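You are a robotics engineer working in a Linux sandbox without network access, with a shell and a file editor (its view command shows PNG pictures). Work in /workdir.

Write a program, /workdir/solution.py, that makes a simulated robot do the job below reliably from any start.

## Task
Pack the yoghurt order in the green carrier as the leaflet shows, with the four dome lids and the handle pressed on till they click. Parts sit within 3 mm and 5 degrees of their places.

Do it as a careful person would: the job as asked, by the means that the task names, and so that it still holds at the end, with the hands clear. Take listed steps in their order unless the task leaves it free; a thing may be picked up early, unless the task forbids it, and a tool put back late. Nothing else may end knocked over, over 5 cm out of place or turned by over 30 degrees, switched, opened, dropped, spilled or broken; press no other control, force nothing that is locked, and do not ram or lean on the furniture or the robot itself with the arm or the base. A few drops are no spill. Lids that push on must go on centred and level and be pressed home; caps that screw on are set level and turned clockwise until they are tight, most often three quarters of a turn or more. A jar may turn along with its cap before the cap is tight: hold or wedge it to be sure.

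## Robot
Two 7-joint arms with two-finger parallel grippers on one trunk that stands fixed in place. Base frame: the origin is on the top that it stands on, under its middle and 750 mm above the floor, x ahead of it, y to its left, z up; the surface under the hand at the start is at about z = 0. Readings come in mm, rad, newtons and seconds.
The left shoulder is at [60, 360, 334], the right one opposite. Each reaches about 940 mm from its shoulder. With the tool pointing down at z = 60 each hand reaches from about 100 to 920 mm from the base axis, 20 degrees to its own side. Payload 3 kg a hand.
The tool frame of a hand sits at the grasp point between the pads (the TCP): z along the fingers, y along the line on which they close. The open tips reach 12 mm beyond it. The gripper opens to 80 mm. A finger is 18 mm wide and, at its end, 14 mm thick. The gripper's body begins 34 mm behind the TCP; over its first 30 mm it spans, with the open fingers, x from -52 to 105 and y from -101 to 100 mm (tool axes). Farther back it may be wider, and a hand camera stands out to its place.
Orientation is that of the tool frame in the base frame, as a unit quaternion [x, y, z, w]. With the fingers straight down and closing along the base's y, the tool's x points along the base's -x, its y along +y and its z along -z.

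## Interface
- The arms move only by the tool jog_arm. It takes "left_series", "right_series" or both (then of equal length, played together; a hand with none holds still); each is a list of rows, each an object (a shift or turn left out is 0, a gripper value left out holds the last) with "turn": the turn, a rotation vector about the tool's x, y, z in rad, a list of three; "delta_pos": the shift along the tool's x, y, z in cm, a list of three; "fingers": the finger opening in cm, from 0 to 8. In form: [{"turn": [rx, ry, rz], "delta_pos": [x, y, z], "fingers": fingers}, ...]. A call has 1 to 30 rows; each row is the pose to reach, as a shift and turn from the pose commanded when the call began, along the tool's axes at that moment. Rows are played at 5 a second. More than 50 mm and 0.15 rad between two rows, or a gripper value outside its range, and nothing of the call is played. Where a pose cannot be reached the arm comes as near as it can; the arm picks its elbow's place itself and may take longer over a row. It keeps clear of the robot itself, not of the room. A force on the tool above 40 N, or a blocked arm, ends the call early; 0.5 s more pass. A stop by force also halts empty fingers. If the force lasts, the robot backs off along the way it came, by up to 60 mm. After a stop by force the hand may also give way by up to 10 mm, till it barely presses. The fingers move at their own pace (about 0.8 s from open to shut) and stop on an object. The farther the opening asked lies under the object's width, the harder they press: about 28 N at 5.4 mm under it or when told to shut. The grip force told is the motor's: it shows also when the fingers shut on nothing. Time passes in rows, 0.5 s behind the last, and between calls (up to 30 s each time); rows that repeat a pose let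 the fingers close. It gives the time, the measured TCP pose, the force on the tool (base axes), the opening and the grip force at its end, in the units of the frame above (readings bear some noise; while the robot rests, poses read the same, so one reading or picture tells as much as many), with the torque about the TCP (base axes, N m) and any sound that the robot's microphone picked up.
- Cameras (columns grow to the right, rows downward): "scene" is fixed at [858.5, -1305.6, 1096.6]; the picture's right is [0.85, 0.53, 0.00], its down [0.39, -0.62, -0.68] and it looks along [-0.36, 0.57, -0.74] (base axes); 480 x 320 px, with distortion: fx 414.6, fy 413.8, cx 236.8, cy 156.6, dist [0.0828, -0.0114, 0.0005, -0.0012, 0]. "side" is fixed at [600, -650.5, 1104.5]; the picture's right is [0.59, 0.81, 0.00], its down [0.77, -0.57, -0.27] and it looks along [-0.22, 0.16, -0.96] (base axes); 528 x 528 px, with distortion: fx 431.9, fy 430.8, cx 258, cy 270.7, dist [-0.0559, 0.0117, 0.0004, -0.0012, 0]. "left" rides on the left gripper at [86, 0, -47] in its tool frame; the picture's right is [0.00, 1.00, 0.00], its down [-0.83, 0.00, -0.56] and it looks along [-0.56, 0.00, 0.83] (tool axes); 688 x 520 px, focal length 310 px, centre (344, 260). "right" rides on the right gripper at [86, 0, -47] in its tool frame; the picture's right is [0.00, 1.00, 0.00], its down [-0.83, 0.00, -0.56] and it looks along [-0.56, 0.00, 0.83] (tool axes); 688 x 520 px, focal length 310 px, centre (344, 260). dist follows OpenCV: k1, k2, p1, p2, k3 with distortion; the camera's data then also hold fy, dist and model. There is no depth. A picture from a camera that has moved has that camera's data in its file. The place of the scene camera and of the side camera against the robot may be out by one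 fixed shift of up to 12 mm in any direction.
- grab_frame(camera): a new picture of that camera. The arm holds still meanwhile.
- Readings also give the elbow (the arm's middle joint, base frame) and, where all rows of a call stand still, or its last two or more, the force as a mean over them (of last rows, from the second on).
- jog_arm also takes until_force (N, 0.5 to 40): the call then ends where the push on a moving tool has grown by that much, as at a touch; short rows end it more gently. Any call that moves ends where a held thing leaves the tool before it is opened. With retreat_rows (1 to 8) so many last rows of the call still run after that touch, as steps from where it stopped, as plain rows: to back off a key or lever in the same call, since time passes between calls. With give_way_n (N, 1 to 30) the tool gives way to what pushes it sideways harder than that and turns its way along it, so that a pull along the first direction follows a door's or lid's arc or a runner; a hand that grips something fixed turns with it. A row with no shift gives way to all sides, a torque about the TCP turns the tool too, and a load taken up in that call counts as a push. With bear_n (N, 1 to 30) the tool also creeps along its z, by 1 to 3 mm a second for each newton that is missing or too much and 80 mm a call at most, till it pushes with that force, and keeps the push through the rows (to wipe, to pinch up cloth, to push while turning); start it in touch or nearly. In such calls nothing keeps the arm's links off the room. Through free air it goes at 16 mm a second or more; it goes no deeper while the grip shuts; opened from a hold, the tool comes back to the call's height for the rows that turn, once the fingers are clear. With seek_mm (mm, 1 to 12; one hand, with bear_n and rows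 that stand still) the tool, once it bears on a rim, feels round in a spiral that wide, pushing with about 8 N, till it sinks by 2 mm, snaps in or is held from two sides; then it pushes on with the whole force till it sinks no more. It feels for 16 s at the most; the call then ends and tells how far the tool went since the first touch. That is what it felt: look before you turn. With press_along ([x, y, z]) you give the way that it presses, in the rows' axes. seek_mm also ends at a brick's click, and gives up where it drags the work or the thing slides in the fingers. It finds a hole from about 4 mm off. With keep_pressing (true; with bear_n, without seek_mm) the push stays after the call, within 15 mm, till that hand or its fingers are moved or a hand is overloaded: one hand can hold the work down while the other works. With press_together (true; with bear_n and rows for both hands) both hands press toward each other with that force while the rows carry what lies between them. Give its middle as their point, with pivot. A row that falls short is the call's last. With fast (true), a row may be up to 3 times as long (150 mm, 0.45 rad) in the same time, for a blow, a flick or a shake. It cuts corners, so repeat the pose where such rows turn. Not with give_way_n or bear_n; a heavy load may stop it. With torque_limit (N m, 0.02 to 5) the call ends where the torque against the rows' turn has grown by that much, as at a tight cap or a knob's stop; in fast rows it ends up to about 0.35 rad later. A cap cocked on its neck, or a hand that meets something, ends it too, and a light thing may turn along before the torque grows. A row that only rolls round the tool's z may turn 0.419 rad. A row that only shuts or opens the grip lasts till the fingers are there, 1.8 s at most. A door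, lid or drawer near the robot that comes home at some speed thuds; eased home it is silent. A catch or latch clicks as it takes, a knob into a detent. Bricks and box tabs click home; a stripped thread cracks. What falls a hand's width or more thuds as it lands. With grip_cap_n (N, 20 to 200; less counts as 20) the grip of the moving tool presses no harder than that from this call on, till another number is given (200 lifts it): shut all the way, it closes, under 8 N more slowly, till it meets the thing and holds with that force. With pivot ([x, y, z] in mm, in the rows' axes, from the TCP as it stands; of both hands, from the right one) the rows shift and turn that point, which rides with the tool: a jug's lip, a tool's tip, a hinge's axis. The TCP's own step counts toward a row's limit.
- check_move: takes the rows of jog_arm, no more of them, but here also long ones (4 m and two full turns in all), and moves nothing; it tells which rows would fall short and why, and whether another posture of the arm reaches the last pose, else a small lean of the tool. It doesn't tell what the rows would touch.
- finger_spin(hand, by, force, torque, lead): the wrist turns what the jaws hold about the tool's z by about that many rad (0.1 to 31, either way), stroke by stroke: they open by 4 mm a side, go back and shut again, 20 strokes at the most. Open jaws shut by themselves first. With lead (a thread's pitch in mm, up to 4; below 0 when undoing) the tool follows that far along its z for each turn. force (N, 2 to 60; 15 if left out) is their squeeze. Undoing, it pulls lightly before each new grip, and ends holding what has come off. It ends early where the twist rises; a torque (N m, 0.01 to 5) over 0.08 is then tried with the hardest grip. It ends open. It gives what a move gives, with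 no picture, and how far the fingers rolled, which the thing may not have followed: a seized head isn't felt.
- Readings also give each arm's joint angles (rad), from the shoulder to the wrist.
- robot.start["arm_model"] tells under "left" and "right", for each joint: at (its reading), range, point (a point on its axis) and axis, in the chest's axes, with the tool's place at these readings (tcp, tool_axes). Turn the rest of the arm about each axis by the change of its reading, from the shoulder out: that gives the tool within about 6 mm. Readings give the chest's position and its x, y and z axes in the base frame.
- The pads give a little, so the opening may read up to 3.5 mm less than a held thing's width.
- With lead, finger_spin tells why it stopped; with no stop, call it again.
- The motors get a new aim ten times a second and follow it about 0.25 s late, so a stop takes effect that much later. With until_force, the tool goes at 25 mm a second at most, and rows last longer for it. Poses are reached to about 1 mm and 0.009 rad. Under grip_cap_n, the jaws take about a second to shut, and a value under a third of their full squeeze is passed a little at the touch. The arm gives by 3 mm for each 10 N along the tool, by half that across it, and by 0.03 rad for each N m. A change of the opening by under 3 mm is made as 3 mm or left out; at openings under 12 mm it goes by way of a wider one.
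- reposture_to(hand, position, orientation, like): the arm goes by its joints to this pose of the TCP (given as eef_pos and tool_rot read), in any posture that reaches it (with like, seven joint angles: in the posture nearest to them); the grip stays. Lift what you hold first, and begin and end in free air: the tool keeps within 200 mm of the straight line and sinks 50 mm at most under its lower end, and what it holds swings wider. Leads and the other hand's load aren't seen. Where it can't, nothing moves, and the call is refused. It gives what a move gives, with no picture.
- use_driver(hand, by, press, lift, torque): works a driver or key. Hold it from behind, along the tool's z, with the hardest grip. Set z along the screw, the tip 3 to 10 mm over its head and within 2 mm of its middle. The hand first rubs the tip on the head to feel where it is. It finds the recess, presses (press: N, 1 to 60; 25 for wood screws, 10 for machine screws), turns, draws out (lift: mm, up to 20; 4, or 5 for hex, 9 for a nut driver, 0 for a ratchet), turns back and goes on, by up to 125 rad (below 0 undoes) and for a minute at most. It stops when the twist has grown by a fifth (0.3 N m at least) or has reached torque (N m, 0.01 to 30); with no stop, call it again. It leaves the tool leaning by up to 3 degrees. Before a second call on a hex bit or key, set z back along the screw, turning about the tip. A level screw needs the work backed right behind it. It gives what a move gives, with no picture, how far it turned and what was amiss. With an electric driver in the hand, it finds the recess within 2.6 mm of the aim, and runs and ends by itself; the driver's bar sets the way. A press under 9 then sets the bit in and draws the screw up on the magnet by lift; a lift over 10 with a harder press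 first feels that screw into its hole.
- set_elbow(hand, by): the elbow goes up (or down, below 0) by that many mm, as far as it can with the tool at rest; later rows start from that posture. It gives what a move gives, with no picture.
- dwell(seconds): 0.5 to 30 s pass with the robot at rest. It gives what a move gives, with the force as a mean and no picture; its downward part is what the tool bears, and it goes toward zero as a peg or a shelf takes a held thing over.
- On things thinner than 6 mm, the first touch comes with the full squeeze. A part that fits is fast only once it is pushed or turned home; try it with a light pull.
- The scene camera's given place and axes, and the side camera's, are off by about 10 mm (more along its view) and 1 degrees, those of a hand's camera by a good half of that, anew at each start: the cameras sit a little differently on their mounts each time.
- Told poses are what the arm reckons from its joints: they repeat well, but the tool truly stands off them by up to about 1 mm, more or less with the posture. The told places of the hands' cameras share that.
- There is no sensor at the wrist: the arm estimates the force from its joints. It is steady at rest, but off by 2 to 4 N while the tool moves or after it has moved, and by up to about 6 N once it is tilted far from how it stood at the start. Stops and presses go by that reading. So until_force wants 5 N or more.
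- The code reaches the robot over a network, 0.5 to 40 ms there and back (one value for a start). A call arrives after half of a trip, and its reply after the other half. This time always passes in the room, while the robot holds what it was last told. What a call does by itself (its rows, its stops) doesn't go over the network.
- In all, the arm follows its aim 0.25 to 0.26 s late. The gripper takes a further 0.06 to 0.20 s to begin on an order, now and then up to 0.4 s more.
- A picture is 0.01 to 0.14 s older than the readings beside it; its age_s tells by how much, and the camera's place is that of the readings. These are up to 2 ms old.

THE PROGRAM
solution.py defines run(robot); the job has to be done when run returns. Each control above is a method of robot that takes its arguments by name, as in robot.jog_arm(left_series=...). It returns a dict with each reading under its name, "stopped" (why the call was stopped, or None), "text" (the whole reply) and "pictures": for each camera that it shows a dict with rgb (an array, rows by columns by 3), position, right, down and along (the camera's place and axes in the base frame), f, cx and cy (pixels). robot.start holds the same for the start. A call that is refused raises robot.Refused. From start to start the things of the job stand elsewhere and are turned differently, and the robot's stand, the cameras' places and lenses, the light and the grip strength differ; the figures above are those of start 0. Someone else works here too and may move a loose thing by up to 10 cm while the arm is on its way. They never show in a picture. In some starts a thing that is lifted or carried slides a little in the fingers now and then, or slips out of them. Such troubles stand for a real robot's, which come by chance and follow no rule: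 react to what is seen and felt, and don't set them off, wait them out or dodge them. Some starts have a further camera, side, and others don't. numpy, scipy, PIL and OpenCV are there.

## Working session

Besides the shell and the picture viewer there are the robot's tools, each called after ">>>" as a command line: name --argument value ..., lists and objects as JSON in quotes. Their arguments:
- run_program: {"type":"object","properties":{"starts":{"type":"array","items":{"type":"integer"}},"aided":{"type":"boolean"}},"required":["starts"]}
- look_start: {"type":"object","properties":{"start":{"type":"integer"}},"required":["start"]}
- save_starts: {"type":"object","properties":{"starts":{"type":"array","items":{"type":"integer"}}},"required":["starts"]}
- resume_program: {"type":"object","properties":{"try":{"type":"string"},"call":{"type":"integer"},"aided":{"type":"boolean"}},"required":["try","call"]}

Start 0 reads:
t: 0.0
left_eef_pos: [559.5, -32.0, 321.0]
left_tool_rot: [0.0, 1.0, 0.0, 0.0]
left_contact_force: [0.0, 0.0, 0.0]
left_wrist_torque: [0.0, 0.0, 0.0]
left_finger_gap: 79.9
left_finger_force: 0.1
left_joint angles: [0.604, 0.272, 0.068, 1.737, -0.021, 1.133, 0.679]
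left_elbow: [191.9, 261.9, 616.1]
right_eef_pos: [353.2, -507.8, 353.1]
right_tool_rot: [-0.001, 1.0, 0.0, 0.0]
right_contact_force: [0.0, 0.0, 0.0]
right_wrist_torque: [0.0, 0.0, 0.0]
right_finger_gap: 79.9
right_finger_force: 0.0
right_joint angles: [-0.44, -0.723, -0.024, 2.672, -0.017, 1.19, -0.452]
right_elbow: [-73.9, -299.1, 626.0]
chest position: [-0.0, -0.0, 333.9]
chest axes: [[1.0, 0.0004, 0.0], [-0.0004, 1.0, 0.0], [0.0, 0.0, 1.0]]
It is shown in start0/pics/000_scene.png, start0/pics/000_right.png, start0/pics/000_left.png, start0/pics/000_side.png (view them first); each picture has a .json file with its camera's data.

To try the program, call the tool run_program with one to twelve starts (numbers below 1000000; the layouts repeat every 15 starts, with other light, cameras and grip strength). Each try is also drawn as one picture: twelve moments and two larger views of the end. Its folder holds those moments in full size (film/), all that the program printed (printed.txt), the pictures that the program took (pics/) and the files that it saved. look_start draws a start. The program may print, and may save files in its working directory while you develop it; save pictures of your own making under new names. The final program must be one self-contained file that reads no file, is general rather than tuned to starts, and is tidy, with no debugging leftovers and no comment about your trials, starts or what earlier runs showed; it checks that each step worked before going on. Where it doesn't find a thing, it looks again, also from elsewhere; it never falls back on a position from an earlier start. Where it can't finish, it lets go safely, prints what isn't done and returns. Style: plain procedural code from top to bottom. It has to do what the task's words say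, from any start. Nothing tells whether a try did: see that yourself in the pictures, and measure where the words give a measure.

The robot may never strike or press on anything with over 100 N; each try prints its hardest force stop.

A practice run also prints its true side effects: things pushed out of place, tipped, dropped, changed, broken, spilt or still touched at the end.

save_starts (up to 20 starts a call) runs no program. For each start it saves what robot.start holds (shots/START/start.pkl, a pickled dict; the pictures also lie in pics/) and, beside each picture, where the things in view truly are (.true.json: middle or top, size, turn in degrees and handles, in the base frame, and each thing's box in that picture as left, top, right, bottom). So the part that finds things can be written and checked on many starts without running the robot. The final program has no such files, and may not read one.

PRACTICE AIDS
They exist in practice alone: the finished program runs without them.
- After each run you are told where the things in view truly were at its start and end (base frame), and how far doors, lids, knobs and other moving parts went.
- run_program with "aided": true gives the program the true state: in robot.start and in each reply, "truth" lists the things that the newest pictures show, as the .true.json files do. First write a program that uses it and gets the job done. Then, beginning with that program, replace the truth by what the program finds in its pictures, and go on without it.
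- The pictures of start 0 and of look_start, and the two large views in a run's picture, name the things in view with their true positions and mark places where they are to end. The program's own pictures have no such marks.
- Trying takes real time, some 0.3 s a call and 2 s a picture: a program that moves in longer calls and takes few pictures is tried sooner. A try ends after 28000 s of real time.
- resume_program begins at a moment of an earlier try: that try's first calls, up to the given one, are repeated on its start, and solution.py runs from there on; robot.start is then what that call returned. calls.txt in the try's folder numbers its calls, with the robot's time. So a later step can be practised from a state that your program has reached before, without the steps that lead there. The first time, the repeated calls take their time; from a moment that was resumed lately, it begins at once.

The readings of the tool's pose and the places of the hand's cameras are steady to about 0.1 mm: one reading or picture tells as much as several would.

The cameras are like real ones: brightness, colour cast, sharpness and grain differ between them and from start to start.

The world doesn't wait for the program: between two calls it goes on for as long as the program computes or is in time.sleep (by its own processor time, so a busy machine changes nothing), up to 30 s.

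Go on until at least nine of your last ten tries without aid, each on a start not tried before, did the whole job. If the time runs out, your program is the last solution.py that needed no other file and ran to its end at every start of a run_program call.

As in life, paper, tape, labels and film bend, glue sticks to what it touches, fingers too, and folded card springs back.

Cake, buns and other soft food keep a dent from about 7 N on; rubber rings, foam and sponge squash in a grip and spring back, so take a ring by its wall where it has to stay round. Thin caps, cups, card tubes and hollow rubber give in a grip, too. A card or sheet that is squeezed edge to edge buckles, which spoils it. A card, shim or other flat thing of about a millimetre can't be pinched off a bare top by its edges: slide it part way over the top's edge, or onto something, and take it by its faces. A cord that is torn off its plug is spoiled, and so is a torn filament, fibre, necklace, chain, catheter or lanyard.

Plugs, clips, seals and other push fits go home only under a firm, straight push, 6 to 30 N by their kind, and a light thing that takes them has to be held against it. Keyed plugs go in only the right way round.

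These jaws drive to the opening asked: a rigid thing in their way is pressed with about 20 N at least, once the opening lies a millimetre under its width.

```bash
cd /workdir; ls -laR . | head -50; cat start0/pics/*.json; nproc; free -g; python3 -c "import cv2, scipy, numpy; print(cv2.__version__, scipy.__version__, numpy.__version__)"
```

```text
.:
total 16
drwxr-xr-x  4 agent agent 4096 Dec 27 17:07 .
drwxr-xr-x 22 root  root  4096 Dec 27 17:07 ..
drwxr-xr-x  2 agent agent 4096 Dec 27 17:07 pics
drwxr-xr-x  3 agent agent 4096 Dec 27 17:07 start0

./pics:
total 8
drwxr-xr-x 2 agent agent 4096 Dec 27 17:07 .
drwxr-xr-x 4 agent agent 4096 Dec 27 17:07 ..

./start0:
total 12
drwxr-xr-x 3 agent agent 4096 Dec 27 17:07 .
drwxr-xr-x 4 agent agent 4096 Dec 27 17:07 ..
drwxr-xr-x 2 agent agent 4096 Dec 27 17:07 pics

./start0/pics:
total 1680
drwxr-xr-x 2 agent agent   4096 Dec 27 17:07 .
drwxr-xr-x 3 agent agent   4096 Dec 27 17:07 ..
-rw-r--r-- 1 agent agent    192 Jan  1  1970 000_left.json
-rw-r--r-- 1 agent agent 479527 Jan  1  1970 000_left.png
-rw-r--r-- 1 agent agent    194 Jan  1  1970 000_right.json
-rw-r--r-- 1 agent agent 512381 Jan  1  1970 000_right.png
-rw-r--r-- 1 agent agent    275 Jan  1  1970 000_scene.json
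-rw-r--r-- 1 agent agent 263530 Jan  1  1970 000_scene.png
-rw-r--r-- 1 agent agent    273 Jan  1  1970 000_side.json
-rw-r--r-- 1 agent agent 429587 Jan  1  1970 000_side.png
{"position": [475.0, -31.8, 368.1], "right": [-0.0011, 1.0, 0.0001], "down": [0.8268, 0.0009, 0.5625], "along": [0.5625, 0.0006, -0.8268], "f": 309.6, "cx": 344.0, "cy": 260.0, "age_s": 0.028}{"position": [267.5, -507.5, 400.2], "right": [-0.0017, 1.0, -0.0001], "down": [0.8267, 0.0014, 0.5627], "along": [0.5627, 0.0009, -0.8267], "f": 309.6, "cx": 344.0, "cy": 260.0, "age_s": 0.049}{"position": [858.5, -1305.6, 1096.6], "right": [0.8453, 0.5344, 0.0], "down": [0.3934, -0.6223, -0.6767], "along": [-0.3616, 0.572, -0.7363], "f": 414.6, "cx": 236.8, "cy": 156.6, "fy": 413.8, "dist": [0.0828, -0.0114, 0.0005, -0.0012, 0], "model": "radial", "age_s": 0.038}{"position": [600.0, -650.5, 1104.5], "right": [0.5932, 0.8051, 0.0], "down": [0.7745, -0.5706, -0.2731], "along": [-0.2199, 0.162, -0.962], "f": 431.9, "cx": 258.0, "cy": 270.7, "fy": 430.8, "dist": [-0.0559, 0.0117, 0.0004, -0.0012, 0], "model": "radial", "age_s": 0.097}2
               total        used        free      shared  buff/cache   available
Mem:               3           0           3           0           0           3
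Swap:              0           0           0
4.12.0 1.16.1 2.3.5
```

View /workdir/start0/pics/000_scene.png

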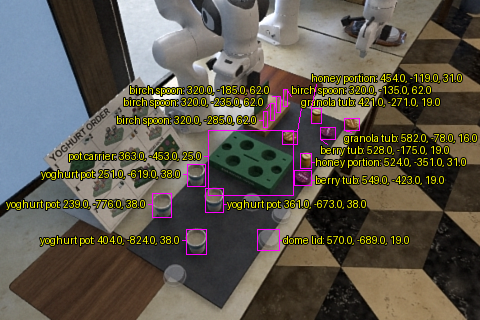

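View /workdir/start0/pics/000_right.png

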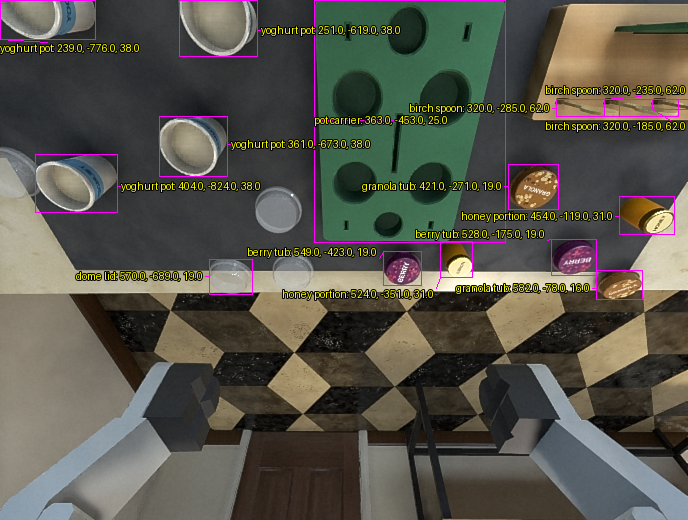

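View /workdir/start0/pics/000_left.png

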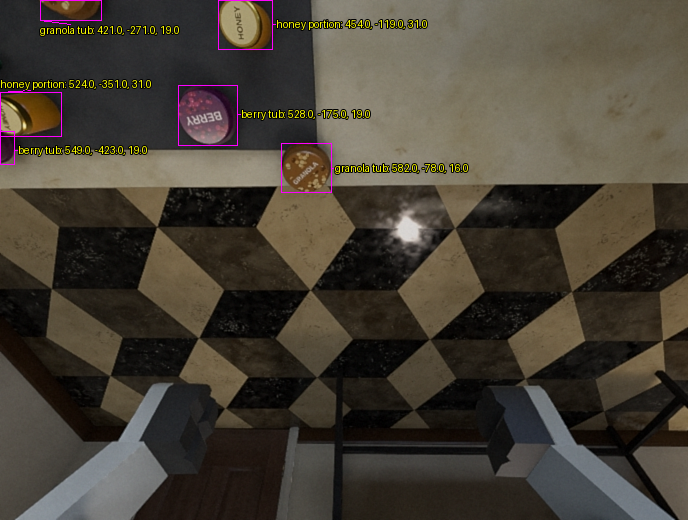

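View /workdir/start0/pics/000_side.png

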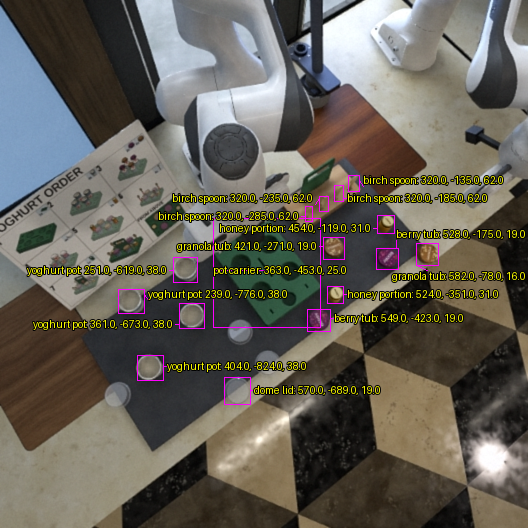

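>>> save_starts --starts '[0,1,2,3,4,5,6,7,8,9,10,11,12,13,14]'

```text
shots/0: start.pkl, pics/000_scene.true.json, pics/000_right.true.json, pics/000_left.true.json, pics/000_side.true.json
shots/1: start.pkl, pics/000_scene.true.json, pics/000_right.true.json, pics/000_left.true.json, pics/000_side.true.json
shots/2: start.pkl, pics/000_scene.true.json, pics/000_right.true.json, pics/000_left.true.json, pics/000_side.true.json
shots/3: start.pkl, pics/000_scene.true.json, pics/000_right.true.json, pics/000_left.true.json, pics/000_side.true.json
shots/4: start.pkl, pics/000_scene.true.json, pics/000_right.true.json, pics/000_left.true.json, pics/000_side.true.json
shots/5: start.pkl, pics/000_scene.true.json, pics/000_right.true.json, pics/000_left.true.json, pics/000_side.true.json
shots/6: start.pkl, pics/000_scene.true.json, pics/000_right.true.json, pics/000_left.true.json, pics/000_side.true.json
shots/7: start.pkl, pics/000_scene.true.json, pics/000_right.true.json, pics/000_left.true.json, pics/000_side.true.json
shots/8: start.pkl, pics/000_scene.true.json, pics/000_right.true.json, pics/000_left.true.json, pics/000_side.true.json
shots/9: start.pkl, pics/000_scene.true.json, pics/000_right.true.json, pics/000_left.true.json, pics/000_side.true.json
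shots/10: start.pkl, pics/000_scene.true.json, pics/000_right.true.json, pics/000_left.true.json, pics/000_side.true.json
shots/11: start.pkl, pics/000_scene.true.json, pics/000_right.true.json, pics/000_left.true.json, pics/000_side.true.json
shots/12: start.pkl, pics/000_scene.true.json, pics/000_right.true.json, pics/000_left.true.json, pics/000_side.true.json
shots/13: start.pkl, pics/000_scene.true.json, pics/000_right.true.json, pics/000_left.true.json, pics/000_side.true.json
shots/14: start.pkl, pics/000_scene.true.json, pics/000_right.true.json, pics/000_left.true.json, pics/000_side.true.json
```

```bash
cd /workdir; ls -la . shots/0 shots/0/pics; cat shots/0/pics/000_side.true.json; echo; python3 -c "
import pickle
d=pickle.load(open('shots/0/start.pkl','rb'))
for k,v in d.items():
    if k=='pictures':
        for c,p in v.items(): print(c,{a:(b if a!='rgb' else b.shape) for a,b in p.items()})
    else: print(k, repr(v)[:3000])
"
```

```text
.:
total 20
drwxr-xr-x  5 agent agent 4096 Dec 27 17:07 .
drwxr-xr-x 22 root  root  4096 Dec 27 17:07 ..
drwxr-xr-x  2 agent agent 4096 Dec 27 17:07 pics
drwxr-xr-x 17 agent agent 4096 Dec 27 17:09 shots
drwxr-xr-x  3 agent agent 4096 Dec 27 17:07 start0

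shots/0:
total 3384
drwxr-xr-x  3 agent agent    4096 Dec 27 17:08 .
drwxr-xr-x 17 agent agent    4096 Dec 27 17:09 ..
drwxr-xr-x  2 agent agent    4096 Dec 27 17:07 pics
-rw-r--r--  1 agent agent 3448997 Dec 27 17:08 start.pkl

shots/0/pics:
total 1684
drwxr-xr-x 2 agent agent   4096 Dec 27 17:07 .
drwxr-xr-x 3 agent agent   4096 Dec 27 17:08 ..
-rw-r--r-- 1 agent agent    192 Jan  1  1970 000_left.json
-rw-r--r-- 1 agent agent 494118 Jan  1  1970 000_left.png
-rw-r--r-- 1 agent agent   2402 Jan  1  1970 000_left.true.json
-rw-r--r-- 1 agent agent    194 Jan  1  1970 000_right.json
-rw-r--r-- 1 agent agent 509576 Jan  1  1970 000_right.png
-rw-r--r-- 1 agent agent   2663 Jan  1  1970 000_right.true.json
-rw-r--r-- 1 agent agent    275 Jan  1  1970 000_scene.json
-rw-r--r-- 1 agent agent 253683 Jan  1  1970 000_scene.png
-rw-r--r-- 1 agent agent   2705 Jan  1  1970 000_scene.true.json
-rw-r--r-- 1 agent agent    273 Jan  1  1970 000_side.json
-rw-r--r-- 1 agent agent 419004 Jan  1  1970 000_side.png
-rw-r--r-- 1 agent agent   2707 Jan  1  1970 000_side.true.json
{"time_s": 0.0, "things": [{"name": "pot carrier", "centre": [363.0, -453.0, 25.0], "size": [250.0, 170.0, 34.0], "yaw": 180.0, "tilt": 0, "foot_top_z": [8.0, 42.0], "box": [213, 218, 320, 327]}, {"name": "yoghurt pot", "centre": [239.0, -776.0, 38.0], "size": [58.0, 58.0, 60.0], "yaw": -170.0, "tilt": 0, "foot_top_z": [8.0, 68.0], "box": [118, 289, 144, 313]}, {"name": "granola tub", "centre": [582.0, -78.0, 16.0], "size": [57.0, 57.0, 22.0], "yaw": 133.0, "tilt": 13, "foot_top_z": [-4.0, 35.0], "box": [416, 243, 438, 265]}, {"name": "birch spoon", "centre": [320.0, -285.0, 62.0], "size": [24.0, 2.0, 100.0], "yaw": 90.0, "tilt": 0, "foot_top_z": [12.0, 112.0], "box": [305, 206, 312, 221]}, {"name": "yoghurt pot",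 "centre": [251.0, -619.0, 38.0], "size": [58.0, 58.0, 60.0], "yaw": -94.0, "tilt": 0, "foot_top_z": [8.0, 68.0], "box": [173, 257, 197, 282]}, {"name": "berry tub", "centre": [549.0, -423.0, 19.0], "size": [57.0, 57.0, 22.0], "yaw": 169.0, "tilt": 0, "foot_top_z": [8.0, 30.0], "box": [307, 309, 330, 331]}, {"name": "birch spoon", "centre": [320.0, -235.0, 62.0], "size": [24.0, 2.0, 100.0], "yaw": 90.0, "tilt": 0, "foot_top_z": [12.0, 112.0], "box": [319, 196, 328, 211]}, {"name": "yoghurt pot", "centre": [361.0, -673.0, 38.0], "size": [58.0, 58.0, 60.0], "yaw": 96.0, "tilt": 0, "foot_top_z": [8.0, 68.0], "box": [179, 303, 204, 328]}, {"name": "granola tub", "centre": [421.0, -271.0, 19.0], "size": [57.0, 57.0, 22.0], "yaw": -105.0, "tilt": 0, "foot_top_z": [8.0, 30.0], "box": [323, 237, 344, 259]}, {"name": "birch spoon", "centre": [320.0, -185.0, 62.0], "size": [24.0, 2.0, 100.0], "yaw": 90.0, "tilt": 0, "foot_top_z": [12.0, 112.0], "box": [334, 185, 343, 201]}, {"name": "yoghurt pot", "centre": [404.0, -824.0, 38.0], "size": [58.0, 58.0, 60.0], "yaw": -175.0, "tilt": 0, "foot_top_z": [8.0, 68.0], "box": [137, 355, 163, 380]}, {"name": "berry tub", "centre": [528.0, -175.0, 19.0], "size": [57.0, 57.0, 22.0], "yaw": -81.0, "tilt": 0, "foot_top_z": [8.0, 30.0], "box": [376, 248, 398, 269]}, {"name": "birch spoon", "centre": [320.0, -135.0, 62.0], "size": [24.0, 2.0, 100.0], "yaw": 90.0, "tilt": 0, "foot_top_z": [12.0, 112.0], "box": [348, 175, 359, 191]}, {"name": "honey portion", "centre": [454.0, -119.0, 31.0], "size": [34.0, 34.0, 45.0], "yaw": -180.0, "tilt": 0, "foot_top_z": [8.0, 53.0], "box": [377, 215, 394, 233]}, {"name": "honey portion", "centre": [524.0, -351.0, 31.0], "size": [34.0, 34.0, 45.0], "yaw": -13.0, "tilt": 0, "foot_top_z": [8.0, 53.0], "box": [327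, 286, 343, 303]}, {"name": "dome lid", "centre": [570.0, -689.0, 19.0], "size": [63.0, 63.0, 23.0], "yaw": 67.0, "tilt": 14, "foot_top_z": [-2.0, 40.0], "box": [224, 377, 250, 404]}]}
stopped None
text 't: 0.0\nleft_eef_pos: [559.5, -32.0, 321.0]\nleft_tool_rot: [0.0, 1.0, 0.0, 0.0]\nleft_contact_force: [0.0, 0.0, 0.0]\nleft_wrist_torque: [0.0, 0.0, 0.0]\nleft_finger_gap: 79.9\nleft_finger_force: 0.1\nleft_joint angles: [0.604, 0.272, 0.068, 1.737, -0.021, 1.133, 0.679]\nleft_elbow: [191.9, 261.9, 616.1]\nright_eef_pos: [353.2, -507.8, 353.1]\nright_tool_rot: [-0.001, 1.0, 0.0, 0.0]\nright_contact_force: [0.0, 0.0, 0.0]\nright_wrist_torque: [0.0, 0.0, 0.0]\nright_finger_gap: 79.9\nright_finger_force: 0.0\nright_joint angles: [-0.44, -0.723, -0.024, 2.672, -0.017, 1.19, -0.452]\nright_elbow: [-73.9, -299.1, 626.0]\nchest position: [-0.0, -0.0, 333.9]\nchest axes: [[1.0, 0.0004, 0.0], [-0.0004, 1.0, 0.0], [0.0, 0.0, 1.0]]'
t 0.0
left_eef_pos [559.5, -32.0, 321.0]
left_tool_rot [0.0, 1.0, 0.0, 0.0]
left_contact_force [0.0, 0.0, 0.0]
left_wrist_torque [0.0, 0.0, 0.0]
left_finger_gap 79.9
left_finger_force 0.1
left_joint angles [0.604, 0.272, 0.068, 1.737, -0.021, 1.133, 0.679]
left_elbow [191.9, 261.9, 616.1]
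right_eef_pos [353.2, -507.8, 353.1]
right_tool_rot [-0.001, 1.0, 0.0, 0.0]
right_contact_force [0.0, 0.0, 0.0]
right_wrist_torque [0.0, 0.0, 0.0]
right_finger_gap 79.9
right_finger_force 0.0
right_joint angles [-0.44, -0.723, -0.024, 2.672, -0.017, 1.19, -0.452]
right_elbow [-73.9, -299.1, 626.0]
chest position [-0.0, -0.0, 333.9]
chest axes [[1.0, 0.0004, 0.0], [-0.0004, 1.0, 0.0], [0.0, 0.0, 1.0]]
scene {'position': array([  858.5, -1305.6,  1096.6]), 'right': array([0.8453, 0.5344, 0.    ]), 'down': array([ 0.3934, -0.6223, -0.6767]), 'along': array([-0.3616,  0.572 , -0.7363]), 'f': 414.6, 'cx': 236.8, 'cy': 156.6, 'fy': 413.8, 'dist': array([ 0.0828, -0.0114,  0.0005, -0.0012,  0.    ]), 'model': 'radial', 'age_s': 0.038, 'rgb': (320, 480, 3)}
right {'position': array([ 267.5, -507.5,  400.2]), 'right': array([-1.7e-03,  1.0e+00, -1.0e-04]), 'down': array([0.8267, 0.0014, 0.5627]), 'along': array([ 0.5627,  0.0009, -0.8267]), 'f': 309.6, 'cx': 344.0, 'cy': 260.0, 'age_s': 0.049, 'rgb': (520, 688, 3)}
left {'position': array([475. , -31.8, 368.1]), 'right': array([-1.1e-03,  1.0e+00,  1.0e-04]), 'down': array([0.8268, 0.0009, 0.5625]), 'along': array([ 5.625e-01,  6.000e-04, -8.268e-01]), 'f': 309.6, 'cx': 344.0, 'cy': 260.0, 'age_s': 0.028, 'rgb': (520, 688, 3)}
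side {'position': array([ 600. , -650.5, 1104.5]), 'right': array([0.5932, 0.8051, 0.    ]), 'down': array([ 0.7745, -0.5706, -0.2731]), 'along': array([-0.2199,  0.162 , -0.962 ]), 'f': 431.9, 'cx': 258.0, 'cy': 270.7, 'fy': 430.8, 'dist': array([-0.0559,  0.0117,  0.0004, -0.0012,  0.    ]), 'model': 'radial', 'age_s': 0.097, 'rgb': (528, 528, 3)}
arm_model {'left': {'at': [0.60441, 0.27262, 0.06859, 1.73713, -0.02042, 1.13254, 0.67911], 'range': [[-2.86234, 2.86234], [-1.72788, 1.72788], [-2.86234, 2.86234], [0.10472, 3.03687], [-2.86234, 2.86234], [-0.57596, 3.12414], [-3.64774, 2.07694]], 'point': [[60.0, 360.0, 0.0], [60.0, 360.0, 0.0], [130.0, 311.7, 304.4], [192.0, 262.0, 282.2], [490.9, 22.9, 194.0], [490.9, 22.9, 194.0], [559.4, -32.4, 87.0]], 'axis': [[0.0, 0.0, -1.0], [0.5683, 0.8228, 0.0], [-0.2215, 0.153, -0.9631], [0.6212, 0.7834, -0.0184], [-0.7047, 0.5688, 0.4242], [0.6281, 0.7781, 0.0], [-0.0001, 0.0, 1.0]], 'slides': [False, False, False, False, False, False, False], 'tcp': [559.4, -32.4, -13.0], 'tool_axes': [[-1.0, -0.0001, -0.0001], [-0.0001, 1.0, 0.0], [0.0001, 0.0, -1.0]]}, 'right': {'at': [-0.44, -0.72239, -0.02409, 2.67262, -0.0171, 1.19101, -0.45221], 'range': [[-2.86234, 2.86234], [-1.72788, 1.72788], [-2.86234, 2.86234], [0.10472, 3.03687], [-2.86234, 2.86234], [-0.57596, 3.12414], [-3.64774, 2.07694]], 'point': [[60.0, -360.0, 0.0], [60.0, -360.0, 0.0], [-129.0, -271.0, 237.1], [-73.9, -299.2, 291.6], [273.9, -469.4, 226.0], [273.9, -469.4, 226.0], [353.1, -507.9, 119.0]], 'axis': [[0.0, 0.0, 1.0], [0.4259, 0.9048, 0.0], [-0.5982, 0.2816, 0.7502], [0.4421, 0.8968, 0.0159], [0.8357, -0.4054, -0.3705], [0.4364, 0.8997, 0.0], [0.0002, -0.0001, -1.0]], 'slides': [False, False, False, False, False, False, False], 'tcp': [353.1, -507.9, 19.0], 'tool_axes':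 [[-1.0, -0.0006, -0.0002], [-0.0006, 1.0, -0.0001], [0.0002, -0.0001, -1.0]]}}
```

```bash
cd /workdir; python3 -c "
import json,pickle,glob
for s in range(15):
    d=pickle.load(open(f'shots/{s}/start.pkl','rb'))
    print('== ',s,list(d['pictures']),d['left_eef_pos'],d['right_eef_pos'], [ (c,p['rgb'].shape,p['f']) for c,p in d['pictures'].items()], d['chest position'])
    seen=[]
    for f in glob.glob(f'shots/{s}/pics/*.true.json'):
        for t in json.load(open(f))['things']:
            t.pop('box')
            if t not in seen: seen.append(t)
    for t in sorted(seen,key=lambda t:t['name']): print('  ',t['name'],t['centre'],t['size'],t['yaw'],t['tilt'],t['foot_top_z'], {k:v for k,v in t.items() if k not in ('name','centre','size','yaw','tilt','foot_top_z')} or '')
" > truth_all.txt; head -80 truth_all.txt
python3 -c "
from PIL import Image
ims=[Image.open(f'shots/{s}/pics/000_side.png') for s in range(15)]
W=Image.new('RGB',(528*4,528*2))
for k in range(2):
    W=Image.new('RGB',(528*4,528*2))
    for i,im in enumerate(ims[k*8:k*8+8]): W.paste(im,(528*(i%4),528*(i//4)))
    W.save(f'pics/side_all{k}.png')
"
```

```text
==  0 ['scene', 'right', 'left', 'side'] [559.5, -32.0, 321.0] [353.2, -507.8, 353.1] [('scene', (320, 480, 3), 414.6), ('right', (520, 688, 3), 309.6), ('left', (520, 688, 3), 309.6), ('side', (528, 528, 3), 431.9)] [-0.0, -0.0, 333.9]Traceback (most recent call last):
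  File "<string>", line 9, in <module>
    t.pop('box')
    ~~~~~^^^^^^^
KeyError: 'box'
```

View /workdir/pics/side_all0.png

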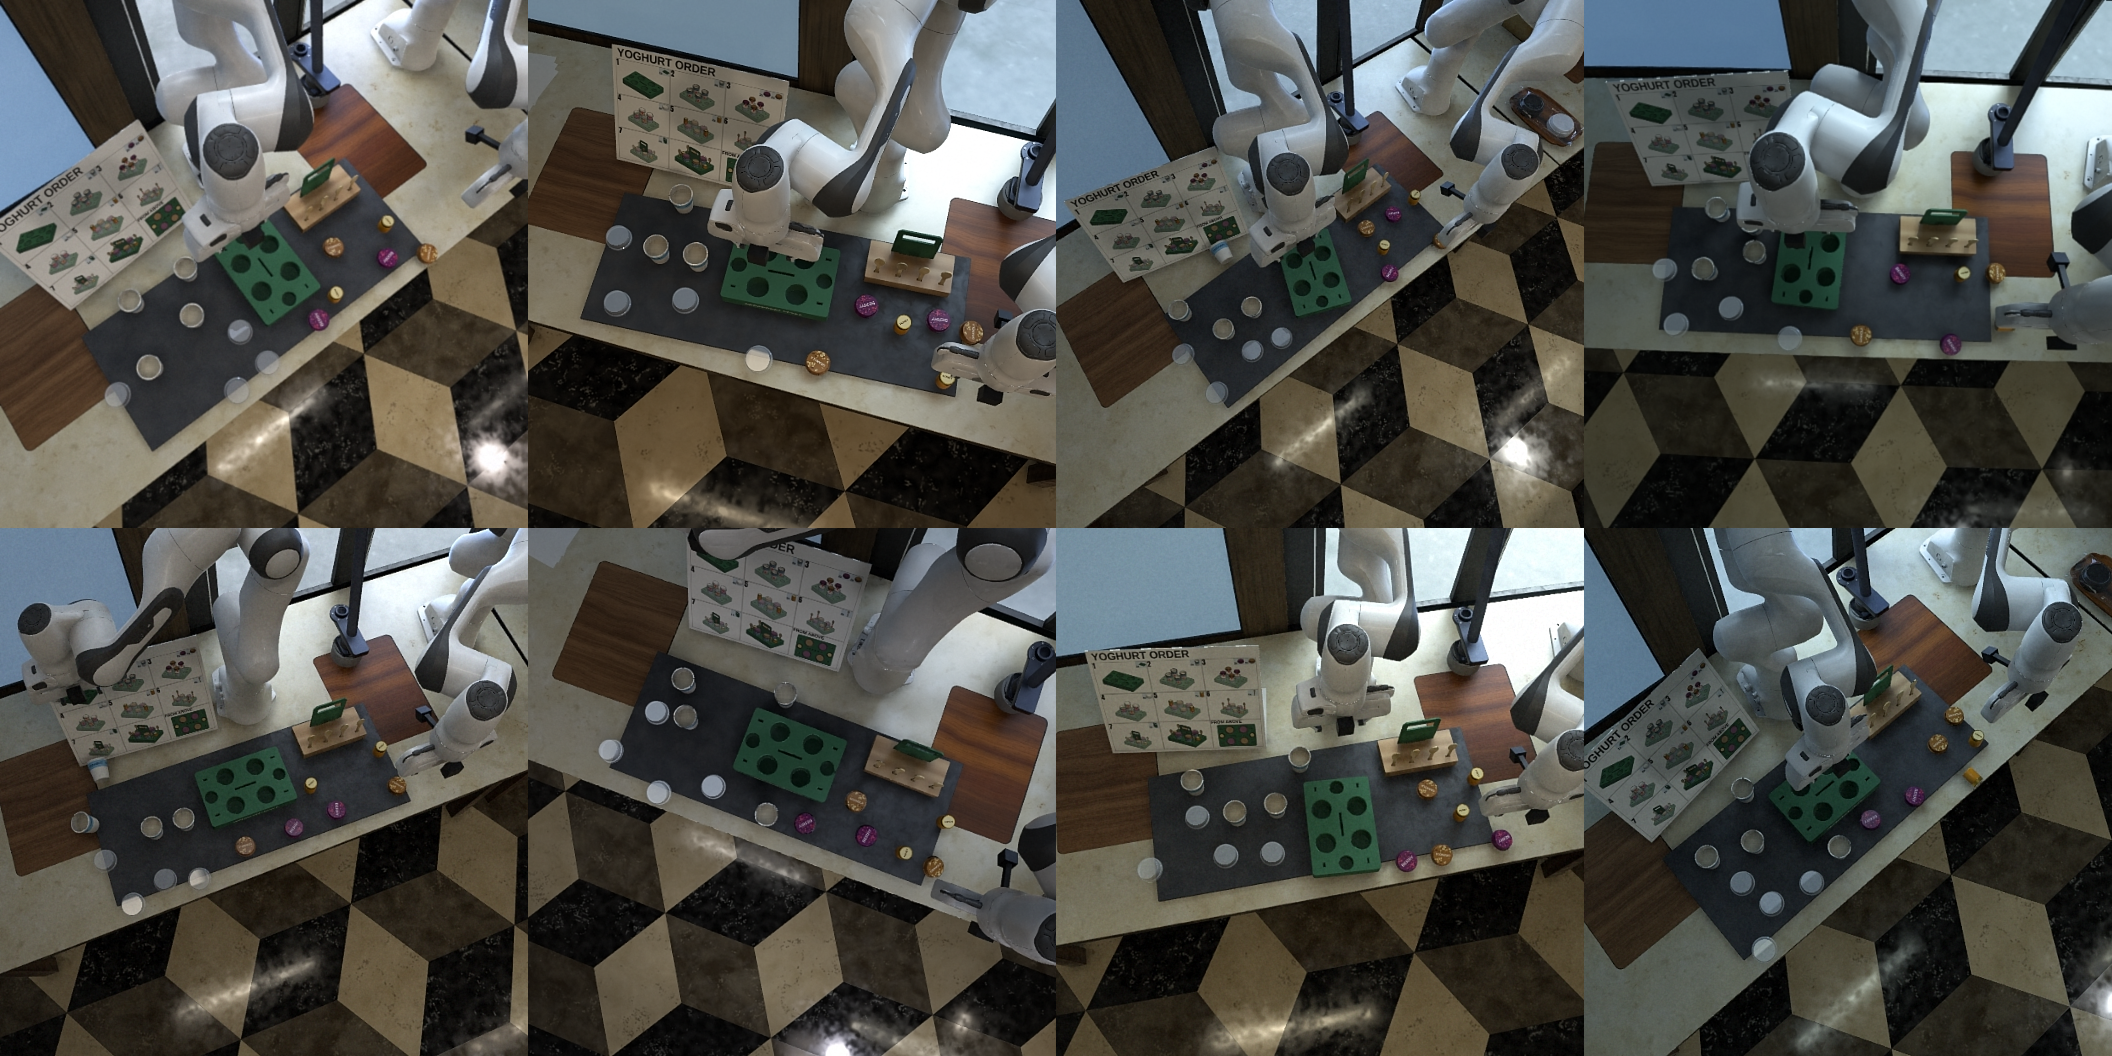

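View /workdir/pics/side_all1.png

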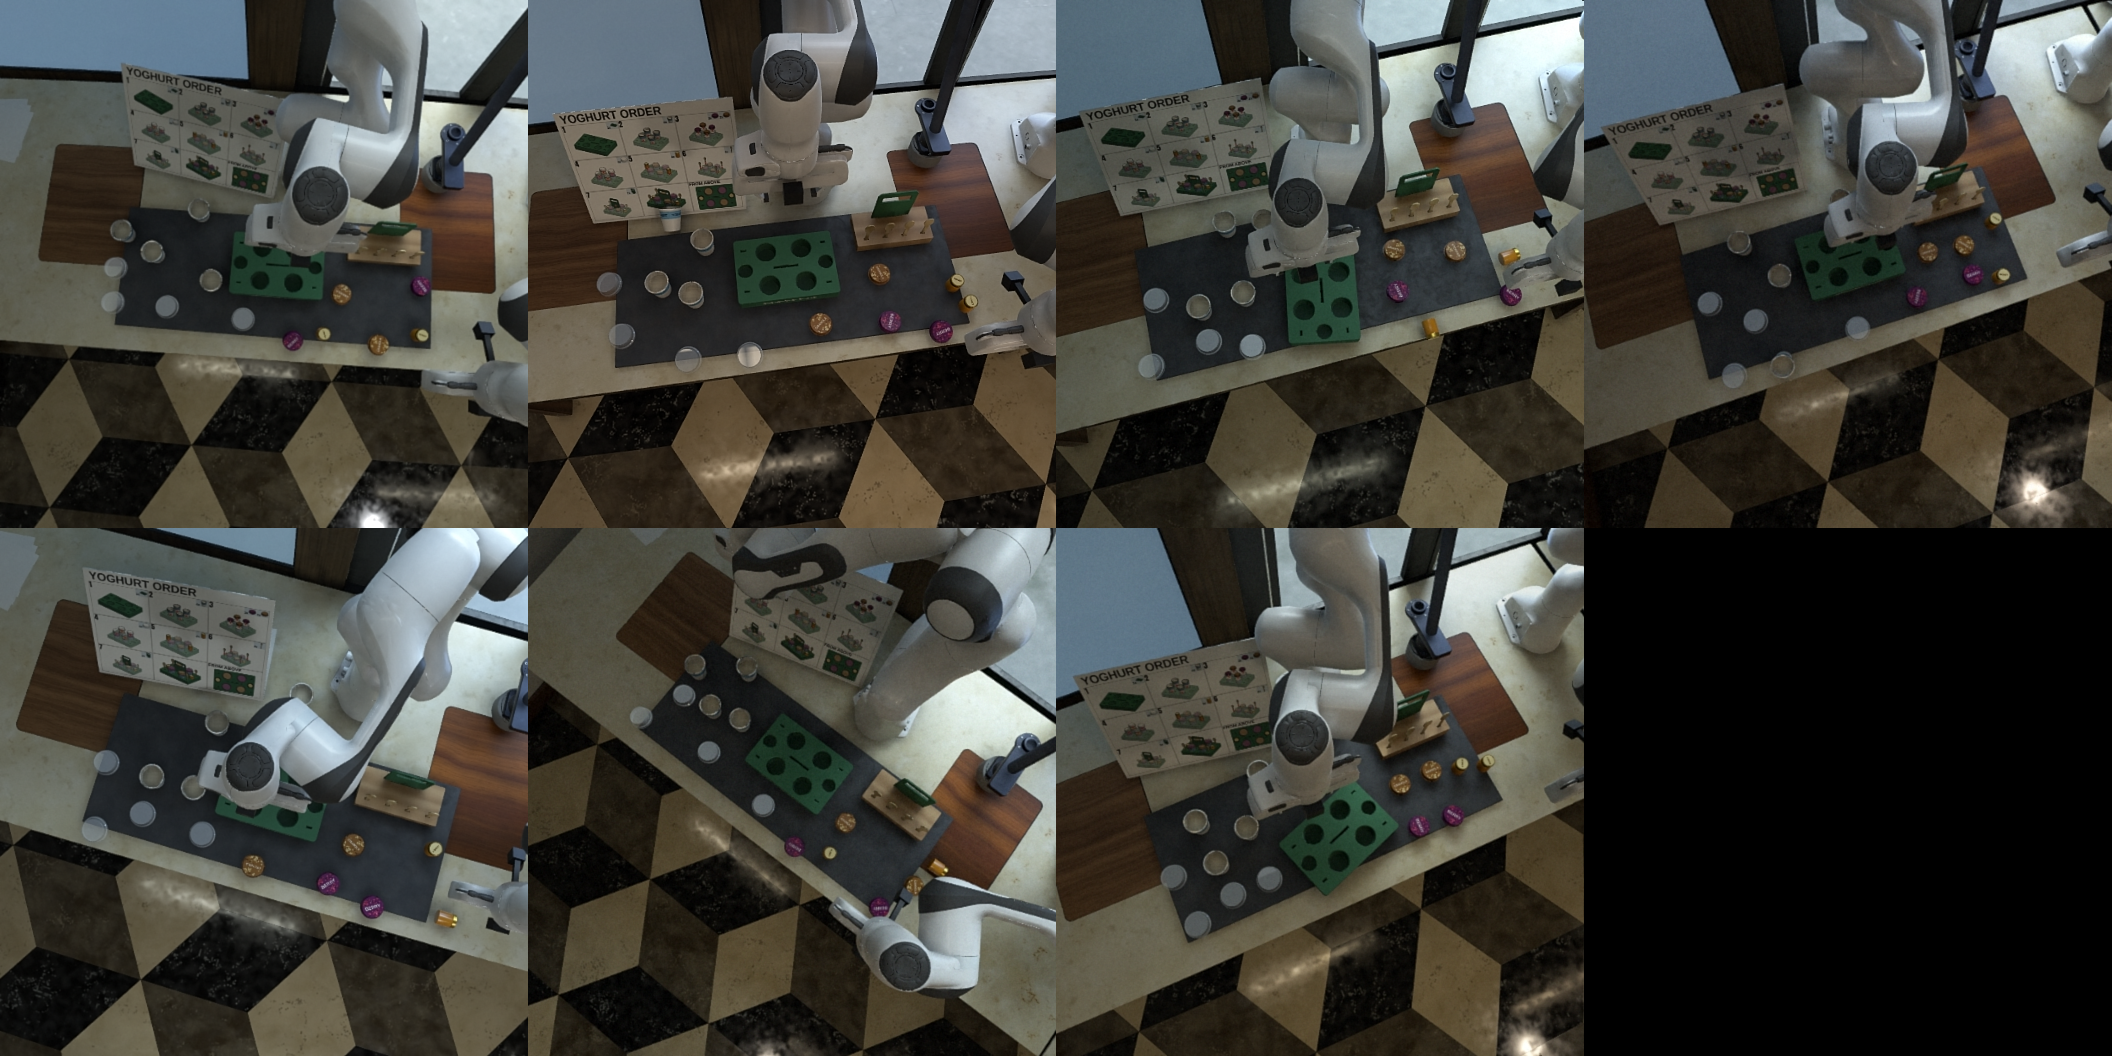

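```bash
cd /workdir; python3 -c "
import json,pickle,glob
for s in range(15):
    d=pickle.load(open(f'shots/{s}/start.pkl','rb'))
    print('== ',s,d['left_eef_pos'],d['right_eef_pos'], d['right_tool_rot'], [ (c,p['f']) for c,p in d['pictures'].items()], d['chest position'])
    seen=[]
    for f in glob.glob(f'shots/{s}/pics/*.true.json'):
        for t in json.load(open(f))['things']:
            t.pop('box',None)
            if t not in seen: seen.append(t)
    for t in sorted(seen,key=lambda t:t['name']): print('  ',t['name'],[int(v) for v in t['centre']],t['yaw'],t['tilt'],t['foot_top_z'], {k:v for k,v in t.items() if k not in ('name','centre','size','yaw','tilt','foot_top_z')} or '')
" > truth_all.txt; head -60 truth_all.txt; grep == truth_all.txt; grep -v ' 0 \[' truth_all.txt | grep -v == ; grep carrier truth_all.txt
```

```text
==  0 [559.5, -32.0, 321.0] [353.2, -507.8, 353.1] [-0.001, 1.0, 0.0, 0.0] [('scene', 414.6), ('right', 309.6), ('left', 309.6), ('side', 431.9)] [-0.0, -0.0, 333.9]
   berry tub [549, -423, 19] 169.0 0 [8.0, 30.0] 
   berry tub [528, -175, 19] -81.0 0 [8.0, 30.0] 
   birch spoon [320, -285, 62] 90.0 0 [12.0, 112.0] 
   birch spoon [320, -235, 62] 90.0 0 [12.0, 112.0] 
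   birch spoon [320, -185, 62] 90.0 0 [12.0, 112.0] 
   birch spoon [320, -135, 62] 90.0 0 [12.0, 112.0] 
   dome lid [570, -689, 19] 67.0 14 [-2.0, 40.0] 
   granola tub [582, -78, 16] 133.0 13 [-4.0, 35.0] 
   granola tub [421, -271, 19] -105.0 0 [8.0, 30.0] 
   honey portion [454, -119, 31] -180.0 0 [8.0, 53.0] 
   honey portion [524, -351, 31] -13.0 0 [8.0, 53.0] 
   pot carrier [363, -453, 25] 180.0 0 [8.0, 42.0] 
   yoghurt pot [239, -776, 38] -170.0 0 [8.0, 68.0] 
   yoghurt pot [251, -619, 38] -94.0 0 [8.0, 68.0] 
   yoghurt pot [361, -673, 38] 96.0 0 [8.0, 68.0] 
   yoghurt pot [404, -824, 38] -175.0 0 [8.0, 68.0] 
==  1 [554.3, -80.7, 297.2] [433.3, -513.3, 333.7] [0.0, 1.0, -0.001, 0.0] [('scene', 325.3), ('right', 309.6), ('left', 309.6), ('side', 621.6)] [0.0, 0.1, 333.9]
   berry tub [378, -301, 19] -59.0 0 [8.0, 30.0] 
   berry tub [367, -134, 19] -80.0 0 [8.0, 30.0] 
   birch spoon [296, -299, 62] 94.0 0 [12.0, 112.0] 
   birch spoon [292, -249, 62] 94.0 0 [12.0, 112.0] 
   birch spoon [289, -199, 62] 94.0 0 [12.0, 112.0] 
   birch spoon [285, -149, 62] 94.0 0 [12.0, 112.0] 
   dome lid [566, -503, 18] 105.0 12 [-1.0, 37.0] 
   granola tub [537, -374, 19] -107.0 0 [8.0, 30.0] 
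   granola tub [373, -57, 16] -172.0 13 [-2.0, 33.0] 
   honey portion [403, -213, 31] 135.0 0 [8.0, 53.0] 
   honey portion [499, -96, 31] 88.0 0 [8.0, 53.0] 
   pot carrier [361, -510, 25] 94.0 0 [8.0, 42.0] 
   yoghurt pot [132, -495, 30] -123.0 0 [0.0, 60.0] 
   yoghurt pot [243, -794, 38] 176.0 0 [8.0, 68.0] 
   yoghurt pot [380, -709, 38] 94.0 0 [8.0, 68.0] 
   yoghurt pot [386, -804, 38] 94.0 0 [8.0, 68.0] 
==  2 [564.2, -96.4, 259.3] [375.2, -481.3, 322.7] [0.0, 1.0, 0.0, 0.0] [('scene', 308.6), ('right', 309.6), ('left', 309.6), ('side', 377.3)] [-0.1, 0.0, 334.2]
   berry tub [504, -236, 19] 112.0 0 [8.0, 30.0] 
   berry tub [355, -94, 19] -119.0 0 [8.0, 30.0] 
   birch spoon [266, -212, 62] 93.0 0 [12.0, 112.0] 
   birch spoon [263, -162, 62] 93.0 0 [12.0, 112.0] 
   birch spoon [261, -112, 62] 93.0 0 [12.0, 112.0] 
   birch spoon [258, -62, 62] 93.0 0 [12.0, 112.0] 
   dome lid [472, -617, 20] 93.0 0 [8.0, 31.0] 
   granola tub [343, -197, 19] 76.0 0 [8.0, 30.0] 
   granola tub [517, -28, 16] 166.0 13 [-3.0, 35.0] 
   honey portion [351, -1, 31] -79.0 0 [8.0, 53.0] 
   honey portion [429, -199, 31] 39.0 0 [8.0, 53.0] 
   pot carrier [363, -426, 25] 160.0 0 [8.0, 42.0] 
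   yoghurt pot [145, -615, 25] -79.0 82 [-18.0, 69.0] 
   yoghurt pot [241, -811, 38] -28.0 0 [8.0, 68.0] 
   yoghurt pot [356, -637, 38] 111.0 0 [8.0, 68.0] 
   yoghurt pot [363, -735, 38] 173.0 0 [8.0, 68.0] 
==  3 [483.6, -41.7, 364.3] [326.1, -482.0, 356.7] [0.0, 1.0, 0.0, 0.001] [('scene', 421.4), ('right', 309.6), ('left', 309.6), ('side', 421.9)] [-0.1, -0.1, 334.0]
   berry tub [345, -253, 19] 37.0 0 [8.0, 30.0] 
   berry tub [523, -120, 17] 34.0 16 [-5.0, 38.0] 
   birch spoon [269, -232, 62] 90.0 0 [12.0, 112.0] 
   birch spoon [269, -182, 62] 90.0 0 [12.0, 112.0] 
   birch spoon [268, -132, 62] 90.0 0 [12.0, 112.0] 
   birch spoon [268, -82, 62] 90.0 0 [12.0, 112.0] 
   dome lid [525, -534, 18] -67.0 12 [-2.0, 37.0] 
   granola tub [508, -351, 19] 178.0 0 [8.0, 30.0] 
==  0 [559.5, -32.0, 321.0] [353.2, -507.8, 353.1] [-0.001, 1.0, 0.0, 0.0] [('scene', 414.6), ('right', 309.6), ('left', 309.6), ('side', 431.9)] [-0.0, -0.0, 333.9]
==  1 [554.3, -80.7, 297.2] [433.3, -513.3, 333.7] [0.0, 1.0, -0.001, 0.0] [('scene', 325.3), ('right', 309.6), ('left', 309.6), ('side', 621.6)] [0.0, 0.1, 333.9]
==  2 [564.2, -96.4, 259.3] [375.2, -481.3, 322.7] [0.0, 1.0, 0.0, 0.0] [('scene', 308.6), ('right', 309.6), ('left', 309.6), ('side', 377.3)] [-0.1, 0.0, 334.2]
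==  3 [483.6, -41.7, 364.3] [326.1, -482.0, 356.7] [0.0, 1.0, 0.0, 0.001] [('scene', 421.4), ('right', 309.6), ('left', 309.6), ('side', 421.9)] [-0.1, -0.1, 334.0]
==  4 [529.8, -90.2, 357.5] [69.0, -780.0, 324.4] [0.0, 1.0, 0.0, 0.0] [('scene', 280.3), ('right', 309.6), ('left', 309.6), ('side', 516.1)] [-0.1, 0.0, 334.1]
==  5 [556.5, -59.2, 324.8] [69.1, -779.7, 325.3] [-0.001, 1.0, 0.0, 0.0] [('scene', 280.2), ('right', 309.6), ('left', 309.6), ('side', 450.6)] [-0.1, -0.1, 334.1]
==  6 [559.0, -108.0, 306.5] [325.3, -450.0, 351.9] [-0.001, 1.0, 0.0, 0.0] [('scene', 280.3), ('right', 309.6), ('left', 309.6), ('side', 576.0)] [0.2, 0.0, 334.0]
==  7 [554.3, -77.6, 353.4] [391.5, -457.6, 279.5] [0.0, 1.0, 0.0, 0.0] [('scene', 411.4), ('right', 309.6), ('left', 309.6), ('side', 548.3)] [-0.1, 0.1, 334.0]
==  8 [552.2, -90.9, 339.6] [320.9, -425.3, 362.6] [0.0, 1.0, -0.001, 0.0] [('scene', 262.6), ('right', 309.6), ('left', 309.6), ('side', 401.8)] [0.0, 0.0, 333.9]
==  9 [620.8, -85.7, 294.9] [305.1, -437.4, 351.7] [-0.003, 1.0, -0.001, 0.001] [('scene', 293.7), ('right', 309.6), ('left', 309.6), ('side', 431.9)] [0.2, -0.0, 334.0]
==  10 [556.6, -59.8, 352.0] [425.5, -504.3, 365.9] [-0.001, 1.0, 0.0, -0.001] [('scene', 279.3), ('right', 309.6), ('left', 309.6), ('side', 597.2)] [-0.0, -0.1, 334.1]
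==  11 [561.8, -57.7, 325.6] [388.6, -439.2, 295.2] [0.0, 1.0, 0.0, 0.0] [('scene', 391.7), ('right', 309.6), ('left', 309.6), ('side', 418.8)] [-0.0, 0.0, 334.1]
==  12 [484.3, -32.0, 276.0] [415.6, -539.9, 365.1] [-0.001, 1.0, 0.0, 0.0] [('scene', 304.0), ('right', 309.6), ('left', 309.6), ('side', 610.9)] [-0.0, -0.1, 333.8]
==  13 [550.8, -99.6, 268.8] [69.2, -779.8, 256.6] [0.003, 1.0, 0.0, 0.002] [('scene', 298.6), ('right', 309.6), ('left', 309.6), ('side', 420.6)] [0.0, 0.0, 334.0]
==  14 [532.2, -2.8, 299.6] [352.8, -509.7, 297.2] [-0.001, 1.0, 0.0, 0.0] [('scene', 321.0), ('right', 309.6), ('left', 309.6), ('side', 439.3)] [0.0, -0.3, 334.1]
   dome lid [570, -689, 19] 67.0 14 [-2.0, 40.0] 
   granola tub [582, -78, 16] 133.0 13 [-4.0, 35.0] 
   dome lid [566, -503, 18] 105.0 12 [-1.0, 37.0] 
   granola tub [373, -57, 16] -172.0 13 [-2.0, 33.0] 
   granola tub [517, -28, 16] 166.0 13 [-3.0, 35.0] 
   yoghurt pot [145, -615, 25] -79.0 82 [-18.0, 69.0] 
   berry tub [523, -120, 17] 34.0 16 [-5.0, 38.0] 
   dome lid [525, -534, 18] -67.0 12 [-2.0, 37.0] 
   granola tub [332, 0, 16] 1.0 16 [-2.0, 35.0] 
   honey portion [467, 22, 17] -178.0 90 [-2.0, 36.0] 
   dome lid [524, -667, 18] 70.0 12 [-2.0, 38.0] 
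   yoghurt pot [127, -837, 25] -81.0 82 [-19.0, 69.0] 
   yoghurt pot [273, -910, 35] -176.0 19 [-4.0, 73.0] 
   granola tub [508, -56, 17] 148.0 17 [-5.0, 39.0] 
   berry tub [564, -308, 16] 120.0 16 [-5.0, 37.0] 
   berry tub [552, -53, 16] -72.0 14 [-4.0, 36.0] 
   granola tub [564, -216, 16] -106.0 15 [-4.0, 36.0] 
   honey portion [585, -122, 17] 93.0 90 [-2.0, 36.0] 
   berry tub [507, -395, 18] 138.0 22 [-7.0, 43.0] 
   berry tub [528, -96, 16] -76.0 14 [-3.0, 35.0] 
   dome lid [527, -561, 17] 36.0 11 [-3.0, 37.0] 
   yoghurt pot [145, -733, 34] -90.0 52 [-10.0, 78.0] 
   berry tub [512, -10, 16] 43.0 14 [-2.0, 34.0] 
   honey portion [547, -227, 17] 90.0 90 [-5.0, 39.0] 
   honey portion [418, 20, 17] 6.0 90 [-5.0, 39.0] 
   yoghurt pot [570, -723, 35] -27.0 17 [-5.0, 75.0] 
   honey portion [541, -34, 17] 0.0 90 [-5.0, 39.0] 
   granola tub [392, -6, 16] 41.0 14 [-4.0, 36.0] 
   honey portion [312, 17, 17] -177.0 90 [-7.0, 41.0] 
   pot carrier [363, -453, 25] 180.0 0 [8.0, 42.0] 
   pot carrier [361, -510, 25] 94.0 0 [8.0, 42.0] 
   pot carrier [363, -426, 25] 160.0 0 [8.0, 42.0] 
   pot carrier [316, -489, 25] 176.0 0 [8.0, 42.0] 
   pot carrier [323, -461, 25] 90.0 0 [8.0, 42.0] 
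   pot carrier [370, -500, 25] 90.0 0 [8.0, 42.0] 
   pot carrier [447, -455, 25] -4.0 0 [8.0, 42.0] 
   pot carrier [360, -453, 25] 92.0 0 [8.0, 42.0] 
   pot carrier [308, -452, 25] 90.0 0 [8.0, 42.0] 
   pot carrier [320, -450, 25] 90.0 0 [8.0, 42.0] 
   pot carrier [395, -460, 25] 170.0 0 [8.0, 42.0] 
   pot carrier [362, -483, 25] 90.0 0 [8.0, 42.0] 
   pot carrier [370, -509, 25] 90.0 0 [8.0, 42.0] 
   pot carrier [318, -455, 25] 90.0 0 [8.0, 42.0] 
   pot carrier [402, -442, 25] -70.0 0 [8.0, 42.0] 
```

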